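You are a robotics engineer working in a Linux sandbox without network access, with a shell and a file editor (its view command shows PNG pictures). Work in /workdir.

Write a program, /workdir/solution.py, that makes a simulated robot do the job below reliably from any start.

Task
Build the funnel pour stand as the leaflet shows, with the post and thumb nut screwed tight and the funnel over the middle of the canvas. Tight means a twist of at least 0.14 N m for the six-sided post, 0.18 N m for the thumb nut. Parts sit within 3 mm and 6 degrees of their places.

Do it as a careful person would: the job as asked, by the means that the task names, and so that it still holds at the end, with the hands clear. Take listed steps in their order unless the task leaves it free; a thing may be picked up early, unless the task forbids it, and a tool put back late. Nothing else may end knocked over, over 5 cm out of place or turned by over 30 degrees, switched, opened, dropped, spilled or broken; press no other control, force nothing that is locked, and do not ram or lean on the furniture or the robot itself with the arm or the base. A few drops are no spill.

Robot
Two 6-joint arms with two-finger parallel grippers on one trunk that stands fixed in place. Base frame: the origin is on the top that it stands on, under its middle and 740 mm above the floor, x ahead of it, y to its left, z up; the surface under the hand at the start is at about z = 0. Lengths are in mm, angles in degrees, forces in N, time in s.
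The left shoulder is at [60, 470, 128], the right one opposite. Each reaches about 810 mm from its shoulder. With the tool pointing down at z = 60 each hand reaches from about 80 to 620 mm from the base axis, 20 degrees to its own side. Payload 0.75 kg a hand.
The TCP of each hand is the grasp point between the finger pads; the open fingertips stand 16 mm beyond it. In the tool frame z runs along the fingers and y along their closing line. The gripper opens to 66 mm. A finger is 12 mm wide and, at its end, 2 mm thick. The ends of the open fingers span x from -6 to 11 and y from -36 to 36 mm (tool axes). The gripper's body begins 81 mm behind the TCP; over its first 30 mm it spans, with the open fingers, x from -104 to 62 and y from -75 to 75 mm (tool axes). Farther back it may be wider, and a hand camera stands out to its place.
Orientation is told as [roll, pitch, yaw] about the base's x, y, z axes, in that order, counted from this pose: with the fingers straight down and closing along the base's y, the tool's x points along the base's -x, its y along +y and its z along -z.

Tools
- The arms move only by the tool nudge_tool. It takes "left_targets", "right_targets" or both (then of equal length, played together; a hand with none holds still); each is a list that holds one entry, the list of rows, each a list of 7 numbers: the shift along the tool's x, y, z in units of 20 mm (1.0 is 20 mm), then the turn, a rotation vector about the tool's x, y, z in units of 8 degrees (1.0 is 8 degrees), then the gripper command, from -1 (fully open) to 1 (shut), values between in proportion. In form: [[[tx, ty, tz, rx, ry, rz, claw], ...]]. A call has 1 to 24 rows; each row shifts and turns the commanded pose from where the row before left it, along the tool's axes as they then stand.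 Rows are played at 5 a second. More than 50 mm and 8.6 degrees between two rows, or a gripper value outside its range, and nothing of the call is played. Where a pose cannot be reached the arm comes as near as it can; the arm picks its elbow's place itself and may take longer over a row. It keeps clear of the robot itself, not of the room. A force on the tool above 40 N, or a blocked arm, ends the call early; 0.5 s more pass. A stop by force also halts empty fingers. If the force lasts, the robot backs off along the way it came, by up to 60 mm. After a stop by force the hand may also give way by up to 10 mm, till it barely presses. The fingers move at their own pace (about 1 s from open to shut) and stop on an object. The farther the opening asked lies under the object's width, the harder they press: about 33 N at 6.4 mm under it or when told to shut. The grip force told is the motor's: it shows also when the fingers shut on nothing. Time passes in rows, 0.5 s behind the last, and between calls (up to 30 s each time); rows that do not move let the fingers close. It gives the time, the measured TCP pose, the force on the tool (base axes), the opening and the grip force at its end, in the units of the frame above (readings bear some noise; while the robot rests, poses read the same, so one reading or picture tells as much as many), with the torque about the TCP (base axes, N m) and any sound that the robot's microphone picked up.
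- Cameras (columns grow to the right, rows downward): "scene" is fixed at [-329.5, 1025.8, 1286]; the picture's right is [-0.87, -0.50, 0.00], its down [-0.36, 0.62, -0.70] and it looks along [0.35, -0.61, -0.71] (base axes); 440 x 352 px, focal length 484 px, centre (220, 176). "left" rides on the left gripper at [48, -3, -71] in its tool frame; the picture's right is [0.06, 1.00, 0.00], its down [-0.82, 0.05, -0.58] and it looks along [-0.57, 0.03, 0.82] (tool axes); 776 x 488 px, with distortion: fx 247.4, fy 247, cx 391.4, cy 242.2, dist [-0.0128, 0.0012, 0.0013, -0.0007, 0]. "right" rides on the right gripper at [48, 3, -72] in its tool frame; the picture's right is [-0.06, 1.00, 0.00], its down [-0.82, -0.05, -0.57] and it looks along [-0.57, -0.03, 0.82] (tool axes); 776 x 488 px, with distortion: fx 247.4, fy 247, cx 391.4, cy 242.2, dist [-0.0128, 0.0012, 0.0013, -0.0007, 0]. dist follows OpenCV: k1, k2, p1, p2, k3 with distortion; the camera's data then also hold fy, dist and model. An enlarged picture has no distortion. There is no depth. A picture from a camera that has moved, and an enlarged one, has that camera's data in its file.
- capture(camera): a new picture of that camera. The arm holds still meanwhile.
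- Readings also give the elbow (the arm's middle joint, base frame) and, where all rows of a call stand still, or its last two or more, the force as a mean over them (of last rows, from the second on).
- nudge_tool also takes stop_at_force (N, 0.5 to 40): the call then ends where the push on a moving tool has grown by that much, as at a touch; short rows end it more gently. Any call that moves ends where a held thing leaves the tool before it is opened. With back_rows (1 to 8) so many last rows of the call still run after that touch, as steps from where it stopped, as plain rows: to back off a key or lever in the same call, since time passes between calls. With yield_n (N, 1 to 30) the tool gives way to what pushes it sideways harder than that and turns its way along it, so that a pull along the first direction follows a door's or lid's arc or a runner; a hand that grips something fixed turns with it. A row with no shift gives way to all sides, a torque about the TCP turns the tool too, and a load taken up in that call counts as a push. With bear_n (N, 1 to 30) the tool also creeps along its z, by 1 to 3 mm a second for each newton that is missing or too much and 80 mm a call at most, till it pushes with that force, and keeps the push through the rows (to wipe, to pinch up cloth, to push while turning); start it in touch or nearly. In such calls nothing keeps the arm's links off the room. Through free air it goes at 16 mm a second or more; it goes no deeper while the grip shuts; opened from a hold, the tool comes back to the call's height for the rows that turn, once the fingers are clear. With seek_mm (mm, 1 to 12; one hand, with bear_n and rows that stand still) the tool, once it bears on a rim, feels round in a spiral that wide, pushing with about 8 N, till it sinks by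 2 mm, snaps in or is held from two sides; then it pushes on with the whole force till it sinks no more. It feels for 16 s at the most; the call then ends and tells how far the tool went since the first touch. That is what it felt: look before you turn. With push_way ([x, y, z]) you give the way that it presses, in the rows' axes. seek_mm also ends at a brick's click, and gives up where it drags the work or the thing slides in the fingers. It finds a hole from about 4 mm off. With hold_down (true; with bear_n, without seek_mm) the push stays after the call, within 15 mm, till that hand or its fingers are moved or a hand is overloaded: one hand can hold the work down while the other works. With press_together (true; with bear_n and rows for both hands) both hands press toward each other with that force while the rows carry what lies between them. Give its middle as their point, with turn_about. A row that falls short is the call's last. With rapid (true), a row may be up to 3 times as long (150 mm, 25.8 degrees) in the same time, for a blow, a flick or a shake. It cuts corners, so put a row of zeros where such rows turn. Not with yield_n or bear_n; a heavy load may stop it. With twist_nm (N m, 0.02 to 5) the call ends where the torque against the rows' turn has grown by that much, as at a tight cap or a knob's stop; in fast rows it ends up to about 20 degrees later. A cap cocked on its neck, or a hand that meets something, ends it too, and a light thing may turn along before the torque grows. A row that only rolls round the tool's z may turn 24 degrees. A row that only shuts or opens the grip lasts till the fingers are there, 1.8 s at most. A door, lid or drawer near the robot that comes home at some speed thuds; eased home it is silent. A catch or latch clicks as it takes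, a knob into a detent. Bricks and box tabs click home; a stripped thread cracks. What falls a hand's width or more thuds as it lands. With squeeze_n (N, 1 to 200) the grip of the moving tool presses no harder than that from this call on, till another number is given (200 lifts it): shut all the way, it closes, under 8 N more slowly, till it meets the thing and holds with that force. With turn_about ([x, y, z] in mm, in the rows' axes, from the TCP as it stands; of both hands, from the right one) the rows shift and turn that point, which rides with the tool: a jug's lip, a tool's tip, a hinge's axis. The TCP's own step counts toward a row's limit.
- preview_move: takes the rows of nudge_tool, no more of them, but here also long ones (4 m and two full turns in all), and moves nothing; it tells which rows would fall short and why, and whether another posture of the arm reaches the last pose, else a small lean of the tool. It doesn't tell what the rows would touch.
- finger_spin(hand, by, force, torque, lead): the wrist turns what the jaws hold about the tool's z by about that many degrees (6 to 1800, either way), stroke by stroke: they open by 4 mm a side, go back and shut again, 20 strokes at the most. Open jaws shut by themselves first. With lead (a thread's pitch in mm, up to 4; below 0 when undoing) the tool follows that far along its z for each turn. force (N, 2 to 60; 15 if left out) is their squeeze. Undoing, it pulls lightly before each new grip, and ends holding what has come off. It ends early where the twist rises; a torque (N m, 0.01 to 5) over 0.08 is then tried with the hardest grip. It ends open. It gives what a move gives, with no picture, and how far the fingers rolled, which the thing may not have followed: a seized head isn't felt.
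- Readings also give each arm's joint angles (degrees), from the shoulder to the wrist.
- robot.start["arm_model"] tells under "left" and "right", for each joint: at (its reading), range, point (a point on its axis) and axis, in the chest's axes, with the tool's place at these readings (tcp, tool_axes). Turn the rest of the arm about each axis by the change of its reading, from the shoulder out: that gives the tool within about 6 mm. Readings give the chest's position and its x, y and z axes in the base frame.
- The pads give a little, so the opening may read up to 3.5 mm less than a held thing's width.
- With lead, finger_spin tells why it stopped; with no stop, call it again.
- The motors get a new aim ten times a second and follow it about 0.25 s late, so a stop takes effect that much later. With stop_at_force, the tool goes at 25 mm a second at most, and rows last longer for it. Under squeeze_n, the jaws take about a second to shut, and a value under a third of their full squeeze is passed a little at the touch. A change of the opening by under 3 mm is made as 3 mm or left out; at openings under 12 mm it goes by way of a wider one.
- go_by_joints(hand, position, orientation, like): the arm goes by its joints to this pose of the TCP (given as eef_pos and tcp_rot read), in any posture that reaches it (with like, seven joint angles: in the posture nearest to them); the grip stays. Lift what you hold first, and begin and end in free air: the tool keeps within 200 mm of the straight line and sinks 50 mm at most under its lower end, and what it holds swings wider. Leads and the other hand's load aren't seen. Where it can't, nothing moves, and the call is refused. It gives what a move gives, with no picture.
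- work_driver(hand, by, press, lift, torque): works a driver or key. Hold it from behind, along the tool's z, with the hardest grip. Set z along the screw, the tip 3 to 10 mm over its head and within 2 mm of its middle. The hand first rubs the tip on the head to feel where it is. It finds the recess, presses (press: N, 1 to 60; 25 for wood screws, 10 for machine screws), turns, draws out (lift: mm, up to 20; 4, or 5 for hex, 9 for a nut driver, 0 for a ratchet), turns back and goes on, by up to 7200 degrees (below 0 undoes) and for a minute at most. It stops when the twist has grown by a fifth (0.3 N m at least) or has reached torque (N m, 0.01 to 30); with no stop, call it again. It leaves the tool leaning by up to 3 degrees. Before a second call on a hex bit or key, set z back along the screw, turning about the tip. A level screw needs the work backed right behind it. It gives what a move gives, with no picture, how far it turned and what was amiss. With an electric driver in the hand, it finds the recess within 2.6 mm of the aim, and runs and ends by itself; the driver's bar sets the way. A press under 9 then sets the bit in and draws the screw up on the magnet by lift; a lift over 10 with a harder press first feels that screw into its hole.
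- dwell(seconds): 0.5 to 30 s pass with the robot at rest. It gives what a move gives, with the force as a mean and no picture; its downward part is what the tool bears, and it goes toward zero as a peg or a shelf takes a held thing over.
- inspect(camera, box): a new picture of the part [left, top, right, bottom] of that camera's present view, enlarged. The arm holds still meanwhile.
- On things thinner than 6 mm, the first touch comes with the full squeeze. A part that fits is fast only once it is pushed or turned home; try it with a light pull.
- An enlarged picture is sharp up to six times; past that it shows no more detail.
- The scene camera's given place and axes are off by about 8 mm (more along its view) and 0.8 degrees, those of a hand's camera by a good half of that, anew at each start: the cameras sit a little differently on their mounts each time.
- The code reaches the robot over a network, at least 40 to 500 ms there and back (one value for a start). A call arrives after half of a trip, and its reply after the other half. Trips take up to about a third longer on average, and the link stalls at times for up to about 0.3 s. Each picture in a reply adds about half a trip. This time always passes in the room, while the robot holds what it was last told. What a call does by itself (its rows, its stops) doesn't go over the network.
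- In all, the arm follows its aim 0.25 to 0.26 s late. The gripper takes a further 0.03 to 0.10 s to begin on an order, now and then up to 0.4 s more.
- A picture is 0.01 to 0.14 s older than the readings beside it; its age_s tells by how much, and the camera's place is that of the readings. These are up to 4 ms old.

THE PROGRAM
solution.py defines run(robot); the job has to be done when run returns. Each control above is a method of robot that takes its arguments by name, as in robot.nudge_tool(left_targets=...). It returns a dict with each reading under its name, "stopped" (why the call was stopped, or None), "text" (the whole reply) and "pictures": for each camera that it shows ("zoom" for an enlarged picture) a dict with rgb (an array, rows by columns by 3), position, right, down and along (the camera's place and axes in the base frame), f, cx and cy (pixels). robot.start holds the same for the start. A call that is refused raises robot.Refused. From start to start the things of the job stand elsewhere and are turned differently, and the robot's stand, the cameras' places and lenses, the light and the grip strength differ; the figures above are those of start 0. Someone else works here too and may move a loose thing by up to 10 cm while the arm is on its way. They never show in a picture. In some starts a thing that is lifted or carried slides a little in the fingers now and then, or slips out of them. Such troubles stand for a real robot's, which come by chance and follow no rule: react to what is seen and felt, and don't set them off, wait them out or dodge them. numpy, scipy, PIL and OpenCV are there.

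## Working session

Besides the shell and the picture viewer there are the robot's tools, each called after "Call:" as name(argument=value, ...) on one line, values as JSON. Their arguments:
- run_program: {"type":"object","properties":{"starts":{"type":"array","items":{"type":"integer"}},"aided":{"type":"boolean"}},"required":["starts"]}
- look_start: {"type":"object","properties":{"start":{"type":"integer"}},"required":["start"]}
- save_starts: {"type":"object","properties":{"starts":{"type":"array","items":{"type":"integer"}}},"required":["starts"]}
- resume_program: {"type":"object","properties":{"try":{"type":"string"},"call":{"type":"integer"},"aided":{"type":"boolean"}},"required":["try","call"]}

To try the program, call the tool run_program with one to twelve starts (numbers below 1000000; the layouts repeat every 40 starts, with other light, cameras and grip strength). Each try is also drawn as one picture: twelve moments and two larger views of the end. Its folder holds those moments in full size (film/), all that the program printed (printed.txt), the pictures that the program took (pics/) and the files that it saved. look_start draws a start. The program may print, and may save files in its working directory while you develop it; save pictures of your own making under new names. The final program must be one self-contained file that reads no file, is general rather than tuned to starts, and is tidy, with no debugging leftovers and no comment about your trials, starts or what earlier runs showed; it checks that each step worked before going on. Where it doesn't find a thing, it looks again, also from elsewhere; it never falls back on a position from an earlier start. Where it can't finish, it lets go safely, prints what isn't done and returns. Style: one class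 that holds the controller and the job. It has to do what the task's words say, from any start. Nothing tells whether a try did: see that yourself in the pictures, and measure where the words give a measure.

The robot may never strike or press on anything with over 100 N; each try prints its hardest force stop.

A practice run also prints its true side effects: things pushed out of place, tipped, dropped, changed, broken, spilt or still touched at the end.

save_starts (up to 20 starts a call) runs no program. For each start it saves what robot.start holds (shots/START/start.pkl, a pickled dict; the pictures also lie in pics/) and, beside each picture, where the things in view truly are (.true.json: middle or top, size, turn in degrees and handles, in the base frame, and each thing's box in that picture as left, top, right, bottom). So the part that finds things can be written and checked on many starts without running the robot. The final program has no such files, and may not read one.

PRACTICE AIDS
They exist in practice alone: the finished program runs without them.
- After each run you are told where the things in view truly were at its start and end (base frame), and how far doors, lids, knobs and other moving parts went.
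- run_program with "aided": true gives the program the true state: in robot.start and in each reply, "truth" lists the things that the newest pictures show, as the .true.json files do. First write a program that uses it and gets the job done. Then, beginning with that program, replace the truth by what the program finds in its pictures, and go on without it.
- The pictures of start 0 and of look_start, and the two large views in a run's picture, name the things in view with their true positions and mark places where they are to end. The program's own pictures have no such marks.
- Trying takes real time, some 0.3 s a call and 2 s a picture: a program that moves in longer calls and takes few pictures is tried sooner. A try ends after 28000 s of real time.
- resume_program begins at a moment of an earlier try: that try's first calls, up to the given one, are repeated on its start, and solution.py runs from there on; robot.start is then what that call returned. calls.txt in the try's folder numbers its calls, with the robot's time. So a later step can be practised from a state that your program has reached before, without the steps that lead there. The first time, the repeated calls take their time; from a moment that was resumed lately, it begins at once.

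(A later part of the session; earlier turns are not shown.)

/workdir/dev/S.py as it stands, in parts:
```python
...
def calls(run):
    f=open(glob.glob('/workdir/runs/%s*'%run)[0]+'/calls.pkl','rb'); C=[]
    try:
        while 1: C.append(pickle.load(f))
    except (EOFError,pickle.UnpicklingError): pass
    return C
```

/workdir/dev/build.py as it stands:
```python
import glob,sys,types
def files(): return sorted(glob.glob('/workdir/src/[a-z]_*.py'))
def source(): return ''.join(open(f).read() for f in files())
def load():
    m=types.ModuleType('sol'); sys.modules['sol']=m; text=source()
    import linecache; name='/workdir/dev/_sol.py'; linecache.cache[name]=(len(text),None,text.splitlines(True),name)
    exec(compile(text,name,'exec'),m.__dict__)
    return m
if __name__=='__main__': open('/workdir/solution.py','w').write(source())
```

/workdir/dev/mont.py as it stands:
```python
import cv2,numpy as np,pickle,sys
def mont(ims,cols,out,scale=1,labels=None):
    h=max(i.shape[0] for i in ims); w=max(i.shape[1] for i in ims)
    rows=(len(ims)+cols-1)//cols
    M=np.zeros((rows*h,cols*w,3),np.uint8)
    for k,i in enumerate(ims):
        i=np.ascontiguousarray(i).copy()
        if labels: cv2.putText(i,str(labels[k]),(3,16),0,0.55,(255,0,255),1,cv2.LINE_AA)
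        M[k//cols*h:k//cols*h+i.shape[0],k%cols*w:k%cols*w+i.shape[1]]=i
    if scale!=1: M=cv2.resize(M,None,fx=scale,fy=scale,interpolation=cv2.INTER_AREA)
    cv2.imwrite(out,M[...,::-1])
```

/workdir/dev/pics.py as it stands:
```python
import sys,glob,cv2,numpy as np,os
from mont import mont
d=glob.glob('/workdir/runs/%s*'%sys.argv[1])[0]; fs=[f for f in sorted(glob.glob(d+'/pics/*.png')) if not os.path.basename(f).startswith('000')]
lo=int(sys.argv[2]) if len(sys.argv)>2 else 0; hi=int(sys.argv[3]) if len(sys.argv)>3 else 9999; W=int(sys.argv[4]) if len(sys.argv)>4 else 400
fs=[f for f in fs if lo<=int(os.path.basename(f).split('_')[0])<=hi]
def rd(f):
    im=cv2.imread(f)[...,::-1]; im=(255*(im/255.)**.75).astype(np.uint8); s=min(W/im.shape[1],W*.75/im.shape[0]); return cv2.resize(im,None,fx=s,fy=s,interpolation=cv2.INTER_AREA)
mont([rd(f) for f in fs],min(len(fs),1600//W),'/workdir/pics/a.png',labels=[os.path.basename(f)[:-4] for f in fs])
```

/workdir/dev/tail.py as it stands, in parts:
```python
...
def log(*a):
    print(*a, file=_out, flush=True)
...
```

Call:
run_program(starts=[39,2,1,5,9,11,13,18,22,24,27,28])

```text
start 39: the program ran to its end; ended at 94 s after 57 calls; force stops 0; side effects: none; picture: runs/025_start39/film.png
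truly, at the start (base frame, mm): drip pan middle [305.0, 10.0, 11.0], turned -90.0 degrees; canvas riser middle [352.0, 229.0, 21.0], turned -71.0 degrees; canvas riser middle [393.0, 322.0, 21.0], turned 126.0 degrees; canvas riser middle [358.0, 174.0, 21.0], turned 178.0 degrees; small canvas middle [275.0, 275.0, 49.0], turned -90.0 degrees; spacer sleeve middle [416.0, -262.0, 31.0], turned 179.0 degrees; ring arm middle [285.0, -300.0, 16.0], turned -90.0 degrees; pouring funnel middle [439.0, -111.0, 20.0], turned 169.0 degrees; funnel divider middle [288.0, -225.0, 28.0], turned -119.0 degrees; six-sided post middle [405.0, -335.0, 82.0], turned 90.0 degrees; thumb nut middle [183.0, -232.0, 11.0], turned -86.0 degrees; funnel board middle [315.0, -255.0, 31.0], turned -90.0 degrees; funnel stand leaflet middle [585.0, 10.0, 133.0], turned -90.0 degrees; riser board middle [315.0, 275.0, 21.0], turned -90.0 degrees; red painting t-shirt middle [256.0, -529.0, 35.0], its own corners (two of the hem, then the upper outer ends) [[196.0, -553.0, 1.0], [247.0, -506.0, 1.0], [362.0, -540.0, 1.0], [280.0, -568.0, 1.0]], the middle of its top edge [272.0, -550.0, 77.0], 17% lying open
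truly, at the end (base frame, mm): drip pan middle [305.0, 10.0, 11.0], turned -90.0 degrees; canvas riser middle [352.0, 229.0, 21.0], turned -71.0 degrees; canvas riser middle [393.0, 322.0, 21.0], turned 126.0 degrees; canvas riser middle [358.0, 174.0, 21.0], turned 178.0 degrees; canvas riser middle [211.0, 177.0, 21.0], turned 51.0 degrees; small canvas middle [275.0, 275.0, 49.0], turned -90.0 degrees; spacer sleeve middle [416.0, -262.0, 31.0], turned 179.0 degrees; ring arm middle [285.0, -300.0, 16.0], turned -90.0 degrees; pouring funnel middle [439.0, -111.0, 20.0], turned 169.0 degrees; funnel divider middle [288.0, -225.0, 28.0], turned -119.0 degrees; six-sided post middle [405.0, -335.0, 82.0], turned 90.0 degrees; thumb nut middle [183.0, -232.0, 11.0], turned -86.0 degrees; riser board middle [315.0, 275.0, 21.0], turned -90.0 degrees; funnel board middle [315.0, -255.0, 31.0], turned -90.0 degrees; red painting t-shirt middle [256.0, -529.0, 35.0], its own corners (two of the hem, then the upper outer ends) [[196.0, -553.0, 1.0], [247.0, -506.0, 1.0], [362.0, -540.0, 1.0], [280.0, -568.0, 1.0]], the middle of its top edge [272.0, -550.0, 77.0], 17% lying open; yellow towel middle [285.0, 536.0, 22.0], its own corners [[229.0, 580.0, 1.0], [191.0, 496.0, 28.0], [217.0, 469.0, 1.0], [425.0, 474.0, 3.0]], 28% lying open
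t 93.7

start 2: the program ran to its end; ended at 83 s after 57 calls; force stops 0; side effects: none; picture: runs/025_start2/film.png
truly, at the start (base frame, mm): drip pan middle [305.0, 10.0, 11.0], turned -90.0 degrees; canvas riser middle [233.0, 168.0, 21.0], turned -152.0 degrees; canvas riser middle [331.0, 141.0, 12.0], turned 0.0 degrees; canvas riser middle [392.0, 276.0, 21.0], turned 80.0 degrees; canvas riser middle [342.0, 226.0, 21.0], turned 100.0 degrees; small canvas middle [275.0, 275.0, 49.0], turned -90.0 degrees; spacer sleeve middle [435.0, -288.0, 31.0], turned -30.0 degrees; ring arm middle [285.0, -300.0, 16.0], turned -90.0 degrees; pouring funnel middle [431.0, -154.0, 43.0], turned -74.0 degrees; funnel divider middle [330.0, -164.0, 28.0], turned -59.0 degrees; six-sided post middle [405.0, -335.0, 82.0], turned 90.0 degrees; thumb nut middle [211.0, -240.0, 14.0], turned 13.0 degrees; funnel board middle [315.0, -255.0, 31.0], turned -90.0 degrees; riser board middle [315.0, 275.0, 21.0], turned -90.0 degrees; funnel stand leaflet middle [588.0, 4.0, 133.0], turned -88.0 degrees; red painting t-shirt middle [256.0, -529.0, 35.0], its own corners (two of the hem, then the upper outer ends) [[197.0, -553.0, 1.0], [247.0, -506.0, 1.0], [362.0, -539.0, 1.0], [281.0, -568.0, 1.0]], the middle of its top edge [272.0, -550.0, 77.0], 17% lying open
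truly, at the end (base frame, mm): drip pan middle [305.0, 10.0, 11.0], turned -90.0 degrees; canvas riser middle [233.0, 168.0, 21.0], turned -152.0 degrees; canvas riser middle [331.0, 141.0, 12.0], turned 0.0 degrees; canvas riser middle [392.0, 276.0, 21.0], turned 80.0 degrees; canvas riser middle [342.0, 226.0, 21.0], turned 100.0 degrees; small canvas middle [275.0, 275.0, 49.0], turned -90.0 degrees; spacer sleeve middle [435.0, -288.0, 31.0], turned -30.0 degrees; ring arm middle [285.0, -300.0, 16.0], turned -90.0 degrees; pouring funnel middle [431.0, -154.0, 43.0], turned -74.0 degrees; funnel divider middle [330.0, -164.0, 28.0], turned -59.0 degrees; six-sided post middle [405.0, -335.0, 82.0], turned 90.0 degrees; thumb nut middle [211.0, -240.0, 14.0], turned 13.0 degrees; riser board middle [315.0, 275.0, 21.0], turned -90.0 degrees; funnel board middle [315.0, -255.0, 31.0], turned -90.0 degrees; red painting t-shirt middle [256.0, -529.0, 35.0], its own corners (two of the hem, then the upper outer ends) [[197.0, -553.0, 1.0], [247.0, -506.0, 1.0], [362.0, -539.0, 1.0], [281.0, -568.0, 1.0]], the middle of its top edge [272.0, -550.0, 77.0], 17% lying open; yellow towel middle [285.0, 536.0, 22.0], its own corners [[229.0, 581.0, 1.0], [191.0, 496.0, 28.0], [217.0, 469.0, 1.0], [424.0, 474.0, 3.0]], 28% lying open
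t 82.8

start 1: the program ran to its end; ended at 92 s after 57 calls; force stops 0; side effects: none; picture: runs/025_start1/film.png
truly, at the start (base frame, mm): drip pan middle [355.0, 10.0, 11.0], turned -90.0 degrees; canvas riser middle [461.0, 334.0, 21.0], turned -79.0 degrees; canvas riser middle [411.0, 187.0, 21.0], turned 75.0 degrees; canvas riser middle [259.0, 136.0, 12.0], turned -10.0 degrees; canvas riser middle [320.0, 158.0, 19.0], turned 10.0 degrees; small canvas middle [325.0, 275.0, 49.0], turned -90.0 degrees; spacer sleeve middle [458.0, -123.0, 17.0], turned -40.0 degrees; ring arm middle [335.0, -300.0, 16.0], turned -90.0 degrees; pouring funnel middle [484.0, -233.0, 43.0], turned -1.0 degrees; funnel divider middle [379.0, -182.0, 28.0], turned 137.0 degrees; six-sided post middle [455.0, -335.0, 82.0], turned 90.0 degrees; thumb nut middle [242.0, -204.0, 14.0], turned 103.0 degrees; funnel board middle [365.0, -255.0, 31.0], turned -90.0 degrees; riser board middle [365.0, 275.0, 21.0], turned -90.0 degrees; funnel stand leaflet middle [648.0, 54.0, 133.0], turned -90.0 degrees; red painting t-shirt middle [306.0, -529.0, 35.0], its own corners (two of the hem, then the upper outer ends) [[246.0, -553.0, 1.0], [297.0, -506.0, 1.0], [412.0, -540.0, 1.0], [330.0, -568.0, 1.0]], the middle of its top edge [322.0, -550.0, 77.0], 17% lying open
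truly, at the end (base frame, mm): drip pan middle [355.0, 10.0, 11.0], turned -90.0 degrees; canvas riser middle [461.0, 334.0, 21.0], turned -79.0 degrees; canvas riser middle [411.0, 187.0, 21.0], turned 75.0 degrees; canvas riser middle [259.0, 136.0, 12.0], turned -10.0 degrees; canvas riser middle [320.0, 158.0, 19.0], turned 10.0 degrees; small canvas middle [325.0, 275.0, 49.0], turned -90.0 degrees; spacer sleeve middle [458.0, -123.0, 17.0], turned -40.0 degrees; ring arm middle [335.0, -300.0, 16.0], turned -90.0 degrees; pouring funnel middle [484.0, -233.0, 43.0], turned -1.0 degrees; funnel divider middle [379.0, -182.0, 28.0], turned 137.0 degrees; six-sided post middle [455.0, -335.0, 82.0], turned 90.0 degrees; thumb nut middle [242.0, -204.0, 14.0], turned 103.0 degrees; riser board middle [365.0, 275.0, 21.0], turned -90.0 degrees; red painting t-shirt middle [306.0, -529.0, 35.0], its own corners (two of the hem, then the upper outer ends) [[246.0, -553.0, 1.0], [297.0, -506.0, 1.0], [412.0, -540.0, 1.0], [330.0, -568.0, 1.0]], the middle of its top edge [322.0, -550.0, 77.0], 17% lying open; funnel board middle [365.0, -255.0, 31.0], turned -90.0 degrees; yellow towel middle [335.0, 536.0, 22.0], its own corners [[279.0, 580.0, 1.0], [241.0, 496.0, 28.0], [267.0, 469.0, 1.0], [475.0, 474.0, 3.0]], 28% lying open
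t 92.1

start 5: the program ran to its end; ended at 83 s after 57 calls; force stops 0; side effects: none; picture: runs/025_start5/film.png
truly, at the start (base frame, mm): drip pan middle [334.0, -39.0, 11.0], turned 100.0 degrees; canvas riser middle [449.0, 292.0, 21.0], turned 105.0 degrees; canvas riser middle [357.0, 139.0, 21.0], turned -81.0 degrees; canvas riser middle [421.0, 195.0, 21.0], turned -67.0 degrees; canvas riser middle [254.0, 182.0, 21.0], turned 3.0 degrees; small canvas middle [336.0, 237.0, 49.0], turned -97.0 degrees; spacer sleeve middle [441.0, -316.0, 31.0], turned -35.0 degrees; ring arm middle [336.0, -347.0, 16.0], turned -65.0 degrees; pouring funnel middle [440.0, -245.0, 49.0], turned 90.0 degrees; funnel divider middle [306.0, -216.0, 28.0], turned -34.0 degrees; six-sided post middle [455.0, -385.0, 82.0], turned 90.0 degrees; thumb nut middle [224.0, -231.0, 8.0], turned 49.0 degrees; riser board middle [376.0, 231.0, 21.0], turned -97.0 degrees; funnel board middle [365.0, -305.0, 31.0], turned -90.0 degrees; funnel stand leaflet middle [648.0, -9.0, 133.0], turned -91.0 degrees; red painting t-shirt middle [306.0, -579.0, 35.0], its own corners (two of the hem, then the upper outer ends) [[246.0, -603.0, 1.0], [297.0, -556.0, 1.0], [412.0, -590.0, 1.0], [330.0, -618.0, 1.0]], the middle of its top edge [322.0, -600.0, 77.0], 17% lying open
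truly, at the end (base frame, mm): drip pan middle [334.0, -39.0, 11.0], turned 100.0 degrees; canvas riser middle [449.0, 292.0, 21.0], turned 105.0 degrees; canvas riser middle [357.0, 139.0, 21.0], turned -81.0 degrees; canvas riser middle [421.0, 195.0, 21.0], turned -67.0 degrees; canvas riser middle [254.0, 182.0, 21.0], turned 3.0 degrees; small canvas middle [336.0, 237.0, 49.0], turned -97.0 degrees; spacer sleeve middle [441.0, -316.0, 31.0], turned -35.0 degrees; ring arm middle [336.0, -347.0, 16.0], turned -65.0 degrees; pouring funnel middle [440.0, -245.0, 49.0], turned 90.0 degrees; funnel divider middle [306.0, -216.0, 28.0], turned -34.0 degrees; six-sided post middle [455.0, -385.0, 82.0], turned 90.0 degrees; thumb nut middle [224.0, -231.0, 8.0], turned 49.0 degrees; funnel board middle [365.0, -305.0, 31.0], turned -90.0 degrees; riser board middle [376.0, 231.0, 21.0], turned -97.0 degrees; yellow towel middle [335.0, 486.0, 22.0], its own corners [[279.0, 530.0, 1.0], [241.0, 446.0, 28.0], [267.0, 419.0, 1.0], [475.0, 424.0, 3.0]], 28% lying open; red painting t-shirt middle [306.0, -579.0, 35.0], its own corners (two of the hem, then the upper outer ends) [[246.0, -603.0, 1.0], [297.0, -556.0, 1.0], [412.0, -590.0, 1.0], [330.0, -618.0, 1.0]], the middle of its top edge [322.0, -600.0, 77.0], 17% lying open
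t 83.3

start 9: the program ran to its end; ended at 99 s after 57 calls; force stops 0; side effects: none; picture: runs/025_start9/film.png
truly, at the start (base frame, mm): drip pan middle [355.0, 10.0, 11.0], turned -90.0 degrees; canvas riser middle [357.0, 176.0, 21.0], turned 89.0 degrees; canvas riser middle [407.0, 159.0, 19.0], turned -29.0 degrees; canvas riser middle [399.0, 246.0, 21.0], turned 159.0 degrees; canvas riser middle [307.0, 171.0, 21.0], turned 82.0 degrees; small canvas middle [318.0, 271.0, 49.0], turned -86.0 degrees; spacer sleeve middle [530.0, -352.0, 9.0], turned -90.0 degrees; ring arm middle [340.0, -313.0, 16.0], turned -102.0 degrees; pouring funnel middle [428.0, -133.0, 29.0], turned -115.0 degrees; funnel divider middle [355.0, -195.0, 28.0], turned 110.0 degrees; six-sided post middle [455.0, -335.0, 82.0], turned 90.0 degrees; thumb nut middle [234.0, -193.0, 11.0], turned -30.0 degrees; riser board middle [358.0, 274.0, 21.0], turned -86.0 degrees; funnel board middle [365.0, -255.0, 31.0], turned -90.0 degrees; funnel stand leaflet middle [625.0, -54.0, 133.0], turned -91.0 degrees; red painting t-shirt middle [306.0, -529.0, 35.0], its own corners (two of the hem, then the upper outer ends) [[247.0, -553.0, 1.0], [297.0, -506.0, 1.0], [412.0, -539.0, 1.0], [331.0, -568.0, 1.0]], the middle of its top edge [322.0, -550.0, 77.0], 17% lying open
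truly, at the end (base frame, mm): drip pan middle [355.0, 10.0, 11.0], turned -90.0 degrees; canvas riser middle [357.0, 176.0, 21.0], turned 89.0 degrees; canvas riser middle [407.0, 159.0, 19.0], turned -29.0 degrees; canvas riser middle [399.0, 246.0, 21.0], turned 159.0 degrees; canvas riser middle [307.0, 171.0, 21.0], turned 82.0 degrees; small canvas middle [318.0, 271.0, 49.0], turned -86.0 degrees; spacer sleeve middle [530.0, -352.0, 9.0], turned -90.0 degrees; ring arm middle [340.0, -313.0, 16.0], turned -102.0 degrees; pouring funnel middle [428.0, -133.0, 29.0], turned -115.0 degrees; funnel divider middle [355.0, -195.0, 28.0], turned 110.0 degrees; six-sided post middle [455.0, -335.0, 82.0], turned 90.0 degrees; thumb nut middle [234.0, -193.0, 11.0], turned -30.0 degrees; riser board middle [358.0, 274.0, 21.0], turned -86.0 degrees; red painting t-shirt middle [306.0, -529.0, 35.0], its own corners (two of the hem, then the upper outer ends) [[247.0, -553.0, 1.0], [297.0, -506.0, 1.0], [412.0, -539.0, 1.0], [331.0, -568.0, 1.0]], the middle of its top edge [322.0, -550.0, 77.0], 17% lying open; funnel board middle [365.0, -255.0, 31.0], turned -90.0 degrees; yellow towel middle [335.0, 536.0, 22.0], its own corners [[279.0, 581.0, 1.0], [241.0, 496.0, 28.0], [267.0, 469.0, 1.0], [474.0, 474.0, 3.0]], 28% lying open
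t 99.0

start 11: the program ran to its end; ended at 89 s after 57 calls; force stops 0; side effects: none; picture: runs/025_start11/film.png
truly, at the start (base frame, mm): drip pan middle [306.0, 15.0, 11.0], turned -97.0 degrees; canvas riser middle [451.0, 393.0, 21.0], turned -143.0 degrees; canvas riser middle [464.0, 308.0, 21.0], turned 131.0 degrees; canvas riser middle [420.0, 204.0, 21.0], turned -171.0 degrees; canvas riser middle [406.0, 246.0, 21.0], turned -70.0 degrees; small canvas middle [333.0, 277.0, 49.0], turned -84.0 degrees; spacer sleeve middle [521.0, -332.0, 9.0], turned 88.0 degrees; ring arm middle [346.0, -323.0, 16.0], turned -149.0 degrees; pouring funnel middle [497.0, -228.0, 37.0], turned 4.0 degrees; funnel divider middle [372.0, -165.0, 28.0], turned -64.0 degrees; six-sided post middle [455.0, -335.0, 82.0], turned 90.0 degrees; thumb nut middle [198.0, -229.0, 8.0], turned 43.0 degrees; funnel board middle [365.0, -255.0, 31.0], turned -90.0 degrees; riser board middle [373.0, 281.0, 21.0], turned -84.0 degrees; funnel stand leaflet middle [626.0, 29.0, 133.0], turned -90.0 degrees; red painting t-shirt middle [306.0, -529.0, 35.0], its own corners (two of the hem, then the upper outer ends) [[247.0, -553.0, 1.0], [297.0, -506.0, 1.0], [412.0, -539.0, 1.0], [331.0, -568.0, 1.0]], the middle of its top edge [322.0, -550.0, 77.0], 17% lying open
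truly, at the end (base frame, mm): drip pan middle [306.0, 15.0, 11.0], turned -97.0 degrees; canvas riser middle [451.0, 393.0, 21.0], turned -143.0 degrees; canvas riser middle [464.0, 308.0, 21.0], turned 131.0 degrees; canvas riser middle [420.0, 204.0, 21.0], turned -171.0 degrees; canvas riser middle [406.0, 246.0, 21.0], turned -70.0 degrees; small canvas middle [333.0, 277.0, 49.0], turned -84.0 degrees; spacer sleeve middle [521.0, -332.0, 9.0], turned 88.0 degrees; ring arm middle [346.0, -323.0, 16.0], turned -149.0 degrees; pouring funnel middle [497.0, -228.0, 37.0], turned 4.0 degrees; funnel divider middle [372.0, -165.0, 28.0], turned -64.0 degrees; six-sided post middle [455.0, -335.0, 82.0], turned 90.0 degrees; thumb nut middle [198.0, -229.0, 8.0], turned 43.0 degrees; riser board middle [373.0, 281.0, 21.0], turned -84.0 degrees; red painting t-shirt middle [306.0, -529.0, 35.0], its own corners (two of the hem, then the upper outer ends) [[247.0, -553.0, 1.0], [297.0, -506.0, 1.0], [412.0, -539.0, 1.0], [331.0, -568.0, 1.0]], the middle of its top edge [322.0, -550.0, 77.0], 17% lying open; funnel board middle [365.0, -255.0, 31.0], turned -90.0 degrees; yellow towel middle [335.0, 536.0, 22.0], its own corners [[279.0, 581.0, 1.0], [241.0, 496.0, 28.0], [267.0, 469.0, 1.0], [474.0, 474.0, 3.0]], 28% lying open
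t 89.4

start 13: the program ran to its end; ended at 84 s after 57 calls; force stops 0; side effects: none; picture: runs/025_start13/film.png
truly, at the start (base frame, mm): drip pan middle [319.0, 18.0, 11.0], turned 95.0 degrees; canvas riser middle [390.0, 252.0, 21.0], turned 50.0 degrees; canvas riser middle [405.0, 304.0, 21.0], turned 90.0 degrees; canvas riser middle [404.0, 175.0, 21.0], turned 89.0 degrees; canvas riser middle [242.0, 185.0, 21.0], turned 170.0 degrees; small canvas middle [275.0, 275.0, 49.0], turned -90.0 degrees; spacer sleeve middle [375.0, -154.0, 31.0], turned 50.0 degrees; ring arm middle [285.0, -300.0, 16.0], turned -90.0 degrees; pouring funnel middle [155.0, -178.0, 20.0], turned -81.0 degrees; funnel divider middle [284.0, -205.0, 28.0], turned 160.0 degrees; six-sided post middle [405.0, -335.0, 82.0], turned 90.0 degrees; thumb nut middle [206.0, -242.0, 14.0], turned 102.0 degrees; riser board middle [315.0, 275.0, 21.0], turned -90.0 degrees; funnel board middle [315.0, -255.0, 31.0], turned -90.0 degrees; funnel stand leaflet middle [575.0, -48.0, 133.0], turned -89.0 degrees
truly, at the end (base frame, mm): drip pan middle [319.0, 18.0, 11.0], turned 95.0 degrees; canvas riser middle [390.0, 252.0, 21.0], turned 50.0 degrees; canvas riser middle [405.0, 304.0, 21.0], turned 90.0 degrees; canvas riser middle [404.0, 175.0, 21.0], turned 89.0 degrees; canvas riser middle [242.0, 185.0, 21.0], turned 170.0 degrees; small canvas middle [275.0, 275.0, 49.0], turned -90.0 degrees; spacer sleeve middle [375.0, -154.0, 31.0], turned 50.0 degrees; ring arm middle [285.0, -300.0, 16.0], turned -90.0 degrees; pouring funnel middle [155.0, -178.0, 20.0], turned -81.0 degrees; funnel divider middle [284.0, -205.0, 28.0], turned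 160.0 degrees; six-sided post middle [405.0, -335.0, 82.0], turned 90.0 degrees; thumb nut middle [206.0, -242.0, 14.0], turned 102.0 degrees; riser board middle [315.0, 275.0, 21.0], turned -90.0 degrees; funnel board middle [315.0, -255.0, 31.0], turned -90.0 degrees; red painting t-shirt middle [256.0, -529.0, 35.0], its own corners (two of the hem, then the upper outer ends) [[196.0, -553.0, 1.0], [247.0, -506.0, 1.0], [362.0, -540.0, 1.0], [280.0, -568.0, 1.0]], the middle of its top edge [272.0, -550.0, 77.0], 17% lying open; yellow towel middle [285.0, 536.0, 22.0], its own corners [[229.0, 580.0, 1.0], [191.0, 496.0, 28.0], [217.0, 469.0, 1.0], [425.0, 474.0, 3.0]], 28% lying open
t 84.2

start 18: the program ran to its end; ended at 90 s after 57 calls; force stops 0; side effects: none; picture: runs/025_start18/film.png
truly, at the start (base frame, mm): drip pan middle [230.0, 9.0, 11.0], turned 13.0 degrees; canvas riser middle [405.0, 362.0, 21.0], turned 90.0 degrees; canvas riser middle [206.0, 189.0, 21.0], turned -36.0 degrees; canvas riser middle [379.0, 262.0, 21.0], turned 55.0 degrees; canvas riser middle [396.0, 193.0, 21.0], turned 63.0 degrees; small canvas middle [275.0, 275.0, 49.0], turned -90.0 degrees; spacer sleeve middle [466.0, -283.0, 25.0], turned 35.0 degrees; ring arm middle [275.0, -322.0, 16.0], turned -54.0 degrees; pouring funnel middle [386.0, -110.0, 20.0], turned 33.0 degrees; funnel divider middle [305.0, -195.0, 28.0], turned 110.0 degrees; six-sided post middle [405.0, -335.0, 82.0], turned 90.0 degrees; thumb nut middle [184.0, -217.0, 11.0], turned -115.0 degrees; funnel board middle [315.0, -255.0, 31.0], turned -90.0 degrees; riser board middle [315.0, 275.0, 21.0], turned -90.0 degrees; funnel stand leaflet middle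 [591.0, 7.0, 133.0], turned -88.0 degrees; red painting t-shirt middle [256.0, -529.0, 35.0], its own corners (two of the hem, then the upper outer ends) [[197.0, -553.0, 1.0], [247.0, -506.0, 1.0], [362.0, -539.0, 1.0], [281.0, -568.0, 1.0]], the middle of its top edge [272.0, -550.0, 77.0], 17% lying open
truly, at the end (base frame, mm): drip pan middle [230.0, 9.0, 11.0], turned 13.0 degrees; canvas riser middle [405.0, 362.0, 21.0], turned 90.0 degrees; canvas riser middle [206.0, 189.0, 21.0], turned -36.0 degrees; canvas riser middle [379.0, 262.0, 21.0], turned 55.0 degrees; canvas riser middle [396.0, 193.0, 21.0], turned 63.0 degrees; small canvas middle [275.0, 275.0, 49.0], turned -90.0 degrees; spacer sleeve middle [466.0, -283.0, 25.0], turned 35.0 degrees; ring arm middle [275.0, -322.0, 16.0], turned -54.0 degrees; pouring funnel middle [386.0, -110.0, 20.0], turned 33.0 degrees; funnel divider middle [305.0, -195.0, 28.0], turned 110.0 degrees; six-sided post middle [405.0, -335.0, 82.0], turned 90.0 degrees; thumb nut middle [184.0, -217.0, 11.0], turned -115.0 degrees; riser board middle [315.0, 275.0, 21.0], turned -90.0 degrees; funnel board middle [315.0, -255.0, 31.0], turned -90.0 degrees; red painting t-shirt middle [256.0, -529.0, 35.0], its own corners (two of the hem, then the upper outer ends) [[197.0, -553.0, 1.0], [247.0, -506.0, 1.0], [362.0, -539.0, 1.0], [281.0, -568.0, 1.0]], the middle of its top edge [272.0, -550.0, 77.0], 17% lying open; yellow towel middle [285.0, 536.0, 22.0], its own corners [[229.0, 581.0, 1.0], [191.0, 496.0, 28.0], [217.0, 469.0, 1.0], [424.0, 474.0, 3.0]], 28% lying open
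t 90.3

start 22: the program ran to its end; ended at 97 s after 57 calls; force stops 0; side effects: none; picture: runs/025_start22/film.png
truly, at the start (base frame, mm): drip pan middle [293.0, -42.0, 11.0], turned -88.0 degrees; canvas riser middle [350.0, 109.0, 19.0], turned 37.0 degrees; canvas riser middle [402.0, 305.0, 21.0], turned 65.0 degrees; canvas riser middle [273.0, 125.0, 21.0], turned -71.0 degrees; canvas riser middle [364.0, 198.0, 21.0], turned 77.0 degrees; small canvas middle [284.0, 222.0, 49.0], turned -85.0 degrees; spacer sleeve middle [484.0, -400.0, 9.0], turned -88.0 degrees; ring arm middle [285.0, -350.0, 16.0], turned -90.0 degrees; pouring funnel middle [456.0, -271.0, 22.0], turned -56.0 degrees; funnel divider middle [334.0, -252.0, 28.0], turned 114.0 degrees; six-sided post middle [405.0, -385.0, 82.0], turned 90.0 degrees; thumb nut middle [146.0, -278.0, 8.0], turned -18.0 degrees; funnel board middle [315.0, -305.0, 31.0], turned -90.0 degrees; riser board middle [324.0, 225.0, 21.0], turned -85.0 degrees; funnel stand leaflet middle [597.0, -40.0, 133.0], turned -89.0 degrees; red painting t-shirt middle [256.0, -579.0, 35.0], its own corners (two of the hem, then the upper outer ends) [[197.0, -603.0, 1.0], [247.0, -556.0, 1.0], [362.0, -589.0, 1.0], [281.0, -618.0, 1.0]], the middle of its top edge [272.0, -600.0, 77.0], 17% lying open
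truly, at the end (base frame, mm): drip pan middle [293.0, -42.0, 11.0], turned -88.0 degrees; canvas riser middle [350.0, 109.0, 19.0], turned 37.0 degrees; canvas riser middle [402.0, 305.0, 21.0], turned 65.0 degrees; canvas riser middle [273.0, 125.0, 21.0], turned -71.0 degrees; canvas riser middle [364.0, 198.0, 21.0], turned 77.0 degrees; small canvas middle [284.0, 222.0, 49.0], turned -85.0 degrees; spacer sleeve middle [484.0, -400.0, 9.0], turned -88.0 degrees; ring arm middle [285.0, -350.0, 16.0], turned -90.0 degrees; pouring funnel middle [456.0, -271.0, 22.0], turned -56.0 degrees; funnel divider middle [334.0, -252.0, 28.0], turned 114.0 degrees; six-sided post middle [405.0, -385.0, 82.0], turned 90.0 degrees; thumb nut middle [146.0, -278.0, 8.0], turned -18.0 degrees; funnel board middle [315.0, -305.0, 31.0], turned -90.0 degrees; riser board middle [324.0, 225.0, 21.0], turned -85.0 degrees; yellow towel middle [285.0, 486.0, 22.0], its own corners [[229.0, 531.0, 1.0], [191.0, 446.0, 28.0], [217.0, 419.0, 1.0], [424.0, 424.0, 3.0]], 28% lying open; red painting t-shirt middle [256.0, -579.0, 35.0], its own corners (two of the hem, then the upper outer ends) [[197.0, -603.0, 1.0], [247.0, -556.0, 1.0], [362.0, -589.0, 1.0], [281.0, -618.0, 1.0]], the middle of its top edge [272.0, -600.0, 77.0], 17% lying open
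t 97.2

start 24: the program ran to its end; ended at 103 s after 57 calls; force stops 0; side effects: none; picture: runs/025_start24/film.png
truly, at the start (base frame, mm): drip pan middle [241.0, 55.0, 11.0], turned -106.0 degrees; canvas riser middle [446.0, 461.0, 12.0], turned -164.0 degrees; canvas riser middle [405.0, 295.0, 21.0], turned -20.0 degrees; canvas riser middle [460.0, 252.0, 21.0], turned 57.0 degrees; canvas riser middle [357.0, 232.0, 21.0], turned -46.0 degrees; small canvas middle [325.0, 325.0, 49.0], turned -90.0 degrees; spacer sleeve middle [515.0, -107.0, 14.0], turned -64.0 degrees; ring arm middle [335.0, -250.0, 16.0], turned -90.0 degrees; pouring funnel middle [498.0, -203.0, 37.0], turned -48.0 degrees; funnel divider middle [355.0, -145.0, 28.0], turned 110.0 degrees; six-sided post middle [455.0, -285.0, 82.0], turned 90.0 degrees; thumb nut middle [275.0, -130.0, 14.0], turned 90.0 degrees; funnel board middle [365.0, -205.0, 31.0], turned -90.0 degrees; riser board middle [365.0, 325.0, 21.0], turned -90.0 degrees; funnel stand leaflet middle [635.0, 60.0, 133.0], turned -90.0 degrees; red painting t-shirt middle [306.0, -479.0, 35.0], its own corners (two of the hem, then the upper outer ends) [[246.0, -503.0, 1.0], [297.0, -456.0, 1.0], [412.0, -490.0, 1.0], [330.0, -518.0, 1.0]], the middle of its top edge [322.0, -500.0, 77.0], 17% lying open
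truly, at the end (base frame, mm): drip pan middle [241.0, 55.0, 11.0], turned -106.0 degrees; canvas riser middle [446.0, 461.0, 12.0], turned -164.0 degrees; canvas riser middle [405.0, 295.0, 21.0], turned -20.0 degrees; canvas riser middle [460.0, 252.0, 21.0], turned 57.0 degrees; canvas riser middle [357.0, 232.0, 21.0], turned -46.0 degrees; small canvas middle [325.0, 325.0, 49.0], turned -90.0 degrees; ring arm middle [335.0, -250.0, 16.0], turned -90.0 degrees; pouring funnel middle [498.0, -203.0, 37.0], turned -48.0 degrees; funnel divider middle [355.0, -145.0, 28.0], turned 110.0 degrees; six-sided post middle [455.0, -285.0, 82.0], turned 90.0 degrees; thumb nut middle [275.0, -130.0, 14.0], turned 90.0 degrees; riser board middle [365.0, 325.0, 21.0], turned -90.0 degrees; red painting t-shirt middle [306.0, -479.0, 35.0], its own corners (two of the hem, then the upper outer ends) [[246.0, -503.0, 1.0], [297.0, -456.0, 1.0], [412.0, -490.0, 1.0], [330.0, -518.0, 1.0]], the middle of its top edge [322.0, -500.0, 77.0], 17% lying open; funnel board middle [365.0, -205.0, 31.0], turned -90.0 degrees; yellow towel middle [335.0, 586.0, 22.0], its own corners [[279.0, 630.0, 1.0], [241.0, 546.0, 28.0], [267.0, 519.0, 1.0], [475.0, 524.0, 3.0]], 28% lying open
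t 102.8

start 27: the program ran to its end; ended at 102 s after 57 calls; force stops 0; side effects: none; picture: runs/025_start27/film.png
truly, at the start (base frame, mm): drip pan middle [380.0, -34.0, 11.0], turned -92.0 degrees; canvas riser middle [431.0, 304.0, 21.0], turned 13.0 degrees; canvas riser middle [455.0, 254.0, 21.0], turned 90.0 degrees; canvas riser middle [461.0, 363.0, 15.0], turned -162.0 degrees; canvas riser middle [436.0, 106.0, 19.0], turned -3.0 degrees; small canvas middle [325.0, 225.0, 49.0], turned -90.0 degrees; spacer sleeve middle [488.0, -334.0, 31.0], turned -79.0 degrees; ring arm middle [335.0, -350.0, 16.0], turned -90.0 degrees; pouring funnel middle [440.0, -245.0, 49.0], turned 90.0 degrees; funnel divider middle [260.0, -186.0, 26.0], turned 91.0 degrees; six-sided post middle [455.0, -385.0, 82.0], turned 90.0 degrees; thumb nut middle [186.0, -326.0, 8.0], turned -85.0 degrees; riser board middle [365.0, 225.0, 21.0], turned -90.0 degrees; funnel board middle [365.0, -305.0, 31.0], turned -90.0 degrees; funnel stand leaflet middle [625.0, -7.0, 133.0], turned -86.0 degrees; yellow towel middle [335.0, 486.0, 22.0], its own corners [[279.0, 530.0, 1.0], [241.0, 446.0, 28.0], [267.0, 419.0, 1.0], [475.0, 424.0, 3.0]], 28% lying open
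truly, at the end (base frame, mm): drip pan middle [380.0, -34.0, 11.0], turned -92.0 degrees; canvas riser middle [431.0, 304.0, 21.0], turned 13.0 degrees; canvas riser middle [455.0, 254.0, 21.0], turned 90.0 degrees; canvas riser middle [461.0, 363.0, 15.0], turned -162.0 degrees; canvas riser middle [436.0, 106.0, 19.0], turned -3.0 degrees; small canvas middle [325.0, 225.0, 49.0], turned -90.0 degrees; spacer sleeve middle [488.0, -334.0, 31.0], turned -79.0 degrees; ring arm middle [335.0, -350.0, 16.0], turned -90.0 degrees; pouring funnel middle [440.0, -245.0, 49.0], turned 90.0 degrees; funnel divider middle [260.0, -186.0, 26.0], turned 91.0 degrees; six-sided post middle [455.0, -385.0, 82.0], turned 90.0 degrees; thumb nut middle [186.0, -326.0, 8.0], turned -85.0 degrees; funnel board middle [365.0, -305.0, 31.0], turned -90.0 degrees; riser board middle [365.0, 225.0, 21.0], turned -90.0 degrees; yellow towel middle [335.0, 486.0, 22.0], its own corners [[279.0, 530.0, 1.0], [241.0, 446.0, 28.0], [267.0, 419.0, 1.0], [475.0, 424.0, 3.0]], 28% lying open; red painting t-shirt middle [306.0, -579.0, 35.0], its own corners (two of the hem, then the upper outer ends) [[246.0, -603.0, 1.0], [297.0, -556.0, 1.0], [412.0, -590.0, 1.0], [330.0, -618.0, 1.0]], the middle of its top edge [322.0, -600.0, 77.0], 17% lying open
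t 102.2

start 28: the program ran to its end; ended at 91 s after 57 calls; force stops 0; side effects: none; picture: runs/025_start28/film.png
truly, at the start (base frame, mm): drip pan middle [385.0, -95.0, 11.0], turned 91.0 degrees; canvas riser middle [322.0, 93.0, 21.0], turned -168.0 degrees; canvas riser middle [457.0, 227.0, 21.0], turned 95.0 degrees; canvas riser middle [462.0, 102.0, 21.0], turned 82.0 degrees; canvas riser middle [399.0, 74.0, 19.0], turned -150.0 degrees; small canvas middle [330.0, 188.0, 49.0], turned -85.0 degrees; spacer sleeve middle [460.0, -353.0, 31.0], turned 0.0 degrees; ring arm middle [335.0, -400.0, 16.0], turned -90.0 degrees; pouring funnel middle [380.0, -281.0, 43.0], turned 153.0 degrees; funnel divider middle [273.0, -256.0, 28.0], turned 59.0 degrees; six-sided post middle [455.0, -435.0, 82.0], turned 90.0 degrees; thumb nut middle [257.0, -339.0, 14.0], turned -1.0 degrees; riser board middle [370.0, 191.0, 21.0], turned -85.0 degrees; funnel board middle [365.0, -355.0, 31.0], turned -90.0 degrees; red painting t-shirt middle [307.0, -629.0, 35.0], its own corners (two of the hem, then the upper outer ends) [[247.0, -653.0, 1.0], [297.0, -606.0, 1.0], [412.0, -639.0, 1.0], [331.0, -668.0, 1.0]], the middle of its top edge [322.0, -650.0, 77.0], 17% lying open; funnel stand leaflet middle [643.0, -69.0, 133.0], turned -88.0 degrees
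truly, at the end (base frame, mm): drip pan middle [385.0, -95.0, 11.0], turned 91.0 degrees; canvas riser middle [322.0, 93.0, 21.0], turned -168.0 degrees; canvas riser middle [457.0, 227.0, 21.0], turned 95.0 degrees; canvas riser middle [399.0, 74.0, 19.0], turned -150.0 degrees; small canvas middle [330.0, 188.0, 49.0], turned -85.0 degrees; spacer sleeve middle [460.0, -353.0, 31.0], turned 0.0 degrees; ring arm middle [335.0, -400.0, 16.0], turned -90.0 degrees; pouring funnel middle [380.0, -281.0, 43.0], turned 153.0 degrees; funnel divider middle [273.0, -256.0, 28.0], turned 59.0 degrees; six-sided post middle [455.0, -435.0, 82.0], turned 90.0 degrees; thumb nut middle [257.0, -339.0, 14.0], turned -1.0 degrees; yellow towel middle [335.0, 436.0, 22.0], its own corners [[279.0, 481.0, 1.0], [241.0, 396.0, 28.0], [267.0, 369.0, 1.0], [474.0, 374.0, 3.0]], 28% lying open; funnel board middle [365.0, -355.0, 31.0], turned -90.0 degrees; riser board middle [370.0, 191.0, 21.0], turned -85.0 degrees; red painting t-shirt middle [307.0, -629.0, 35.0], its own corners (two of the hem, then the upper outer ends) [[247.0, -653.0, 1.0], [297.0, -606.0, 1.0], [412.0, -639.0, 1.0], [331.0, -668.0, 1.0]], the middle of its top edge [322.0, -650.0, 77.0], 17% lying open
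t 90.8
```

```bash
cd /workdir/dev; ls ../runs/025_start28 ../runs/025_start28/pics | head -20; cat ../runs/025_start28/printed.txt; python3 pics.py 025_start28 0 999 400
```

```text
../runs/025_start28:
calls.pkl
calls.txt
film
film.png
out.txt
pics
printed.txt
solution.py

../runs/025_start28/pics:
000_left.json
000_left.png
000_right.json
000_right.png
000_scene.json
000_scene.png
005_right.json
005_right.png
009_right.json
t 90.8
```

View /workdir/pics/a.png

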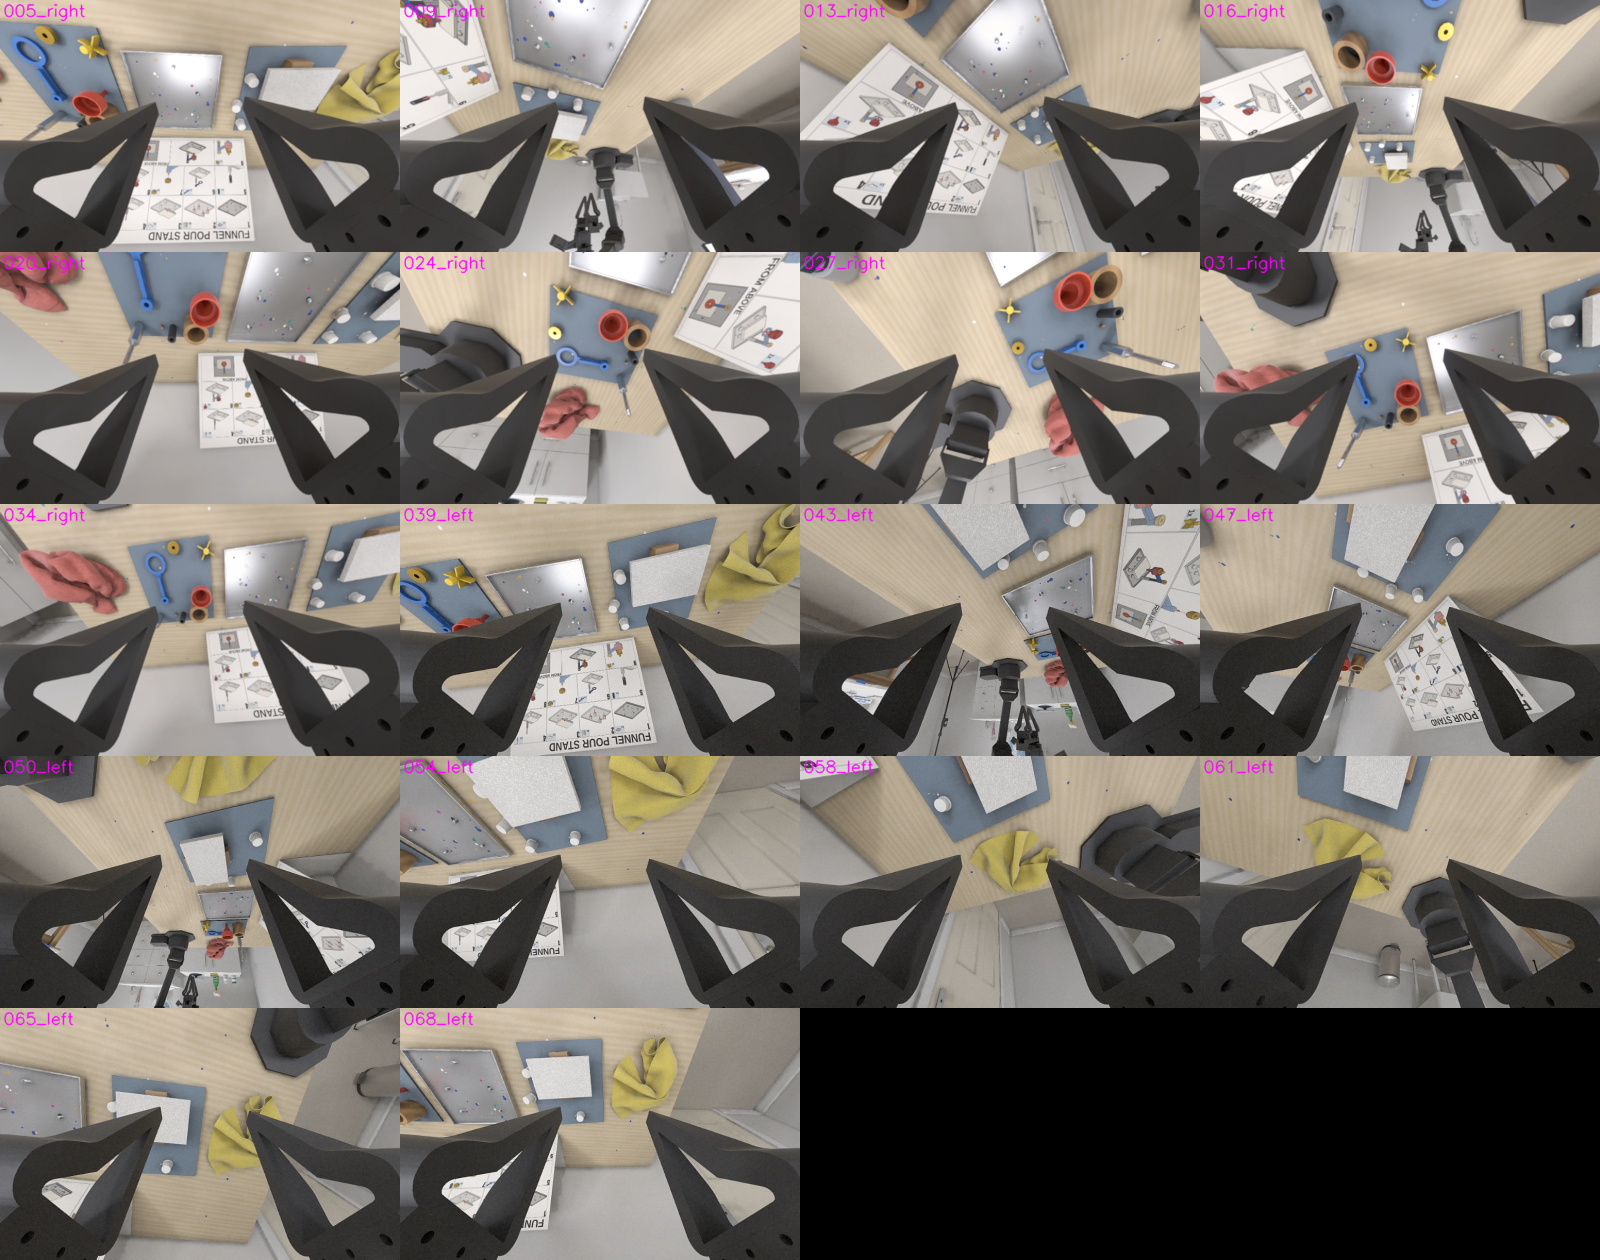

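```bash
cd /workdir/dev; cat > u2.py <<'E'
from S import *
ims=[];lab=[]
for s in (39,2,1,5,9,11,13,18,22,24,27,28):
    C=calls('025_start%d/'%s)
    for h in ('right','left'):
        P=[c[2]['pictures'][h]['rgb'][:200] for c in C if c[0]=='capture' and c[1]['camera']==h]
        rgb=np.vstack([cv2.GaussianBlur(p,(0,0),1) for p in P]).astype(np.float32).reshape(-1,3); L=np.log(rgb+8); r=L[:,0]-L[:,1]; b=L[:,2]-L[:,1]
        H=np.histogram2d(-b,r,bins=200,range=[[-1,1.4],[-1,1.4]])[0]; im=(np.clip(np.log1p(H)/9,0,1)*255).astype(np.uint8); im=cv2.applyColorMap(im,cv2.COLORMAP_INFERNO)[...,::-1].copy()
        im[83,:]=90; im[:,83]=90; ims.append(im); lab.append('%d%s'%(s,h[0]))
        wood=(r-b>.2)&(r-b<.7)&(r<.3); bo=(b-r>.12)&(b-r<.6)
        print(s,h,'wood',np.median(np.c_[r,b,L.max(1)][wood],0),'board',np.median(np.c_[r,b,L.max(1)][bo],0))
mont(ims,8,'../pics/a.png',labels=lab)
E
python3 u2.py
```

```text
Traceback (most recent call last):
  File "/workdir/dev/u2.py", line 4, in <module>
    C=calls('025_start%d/'%s)
  File "/workdir/dev/S.py", line 19, in calls
    f=open(glob.glob('/workdir/runs/%s*'%run)[0]+'/calls.pkl','rb'); C=[]
FileNotFoundError: [Errno 2] No such file or directory: '/workdir/runs/025_start39/film/calls.pkl'
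```

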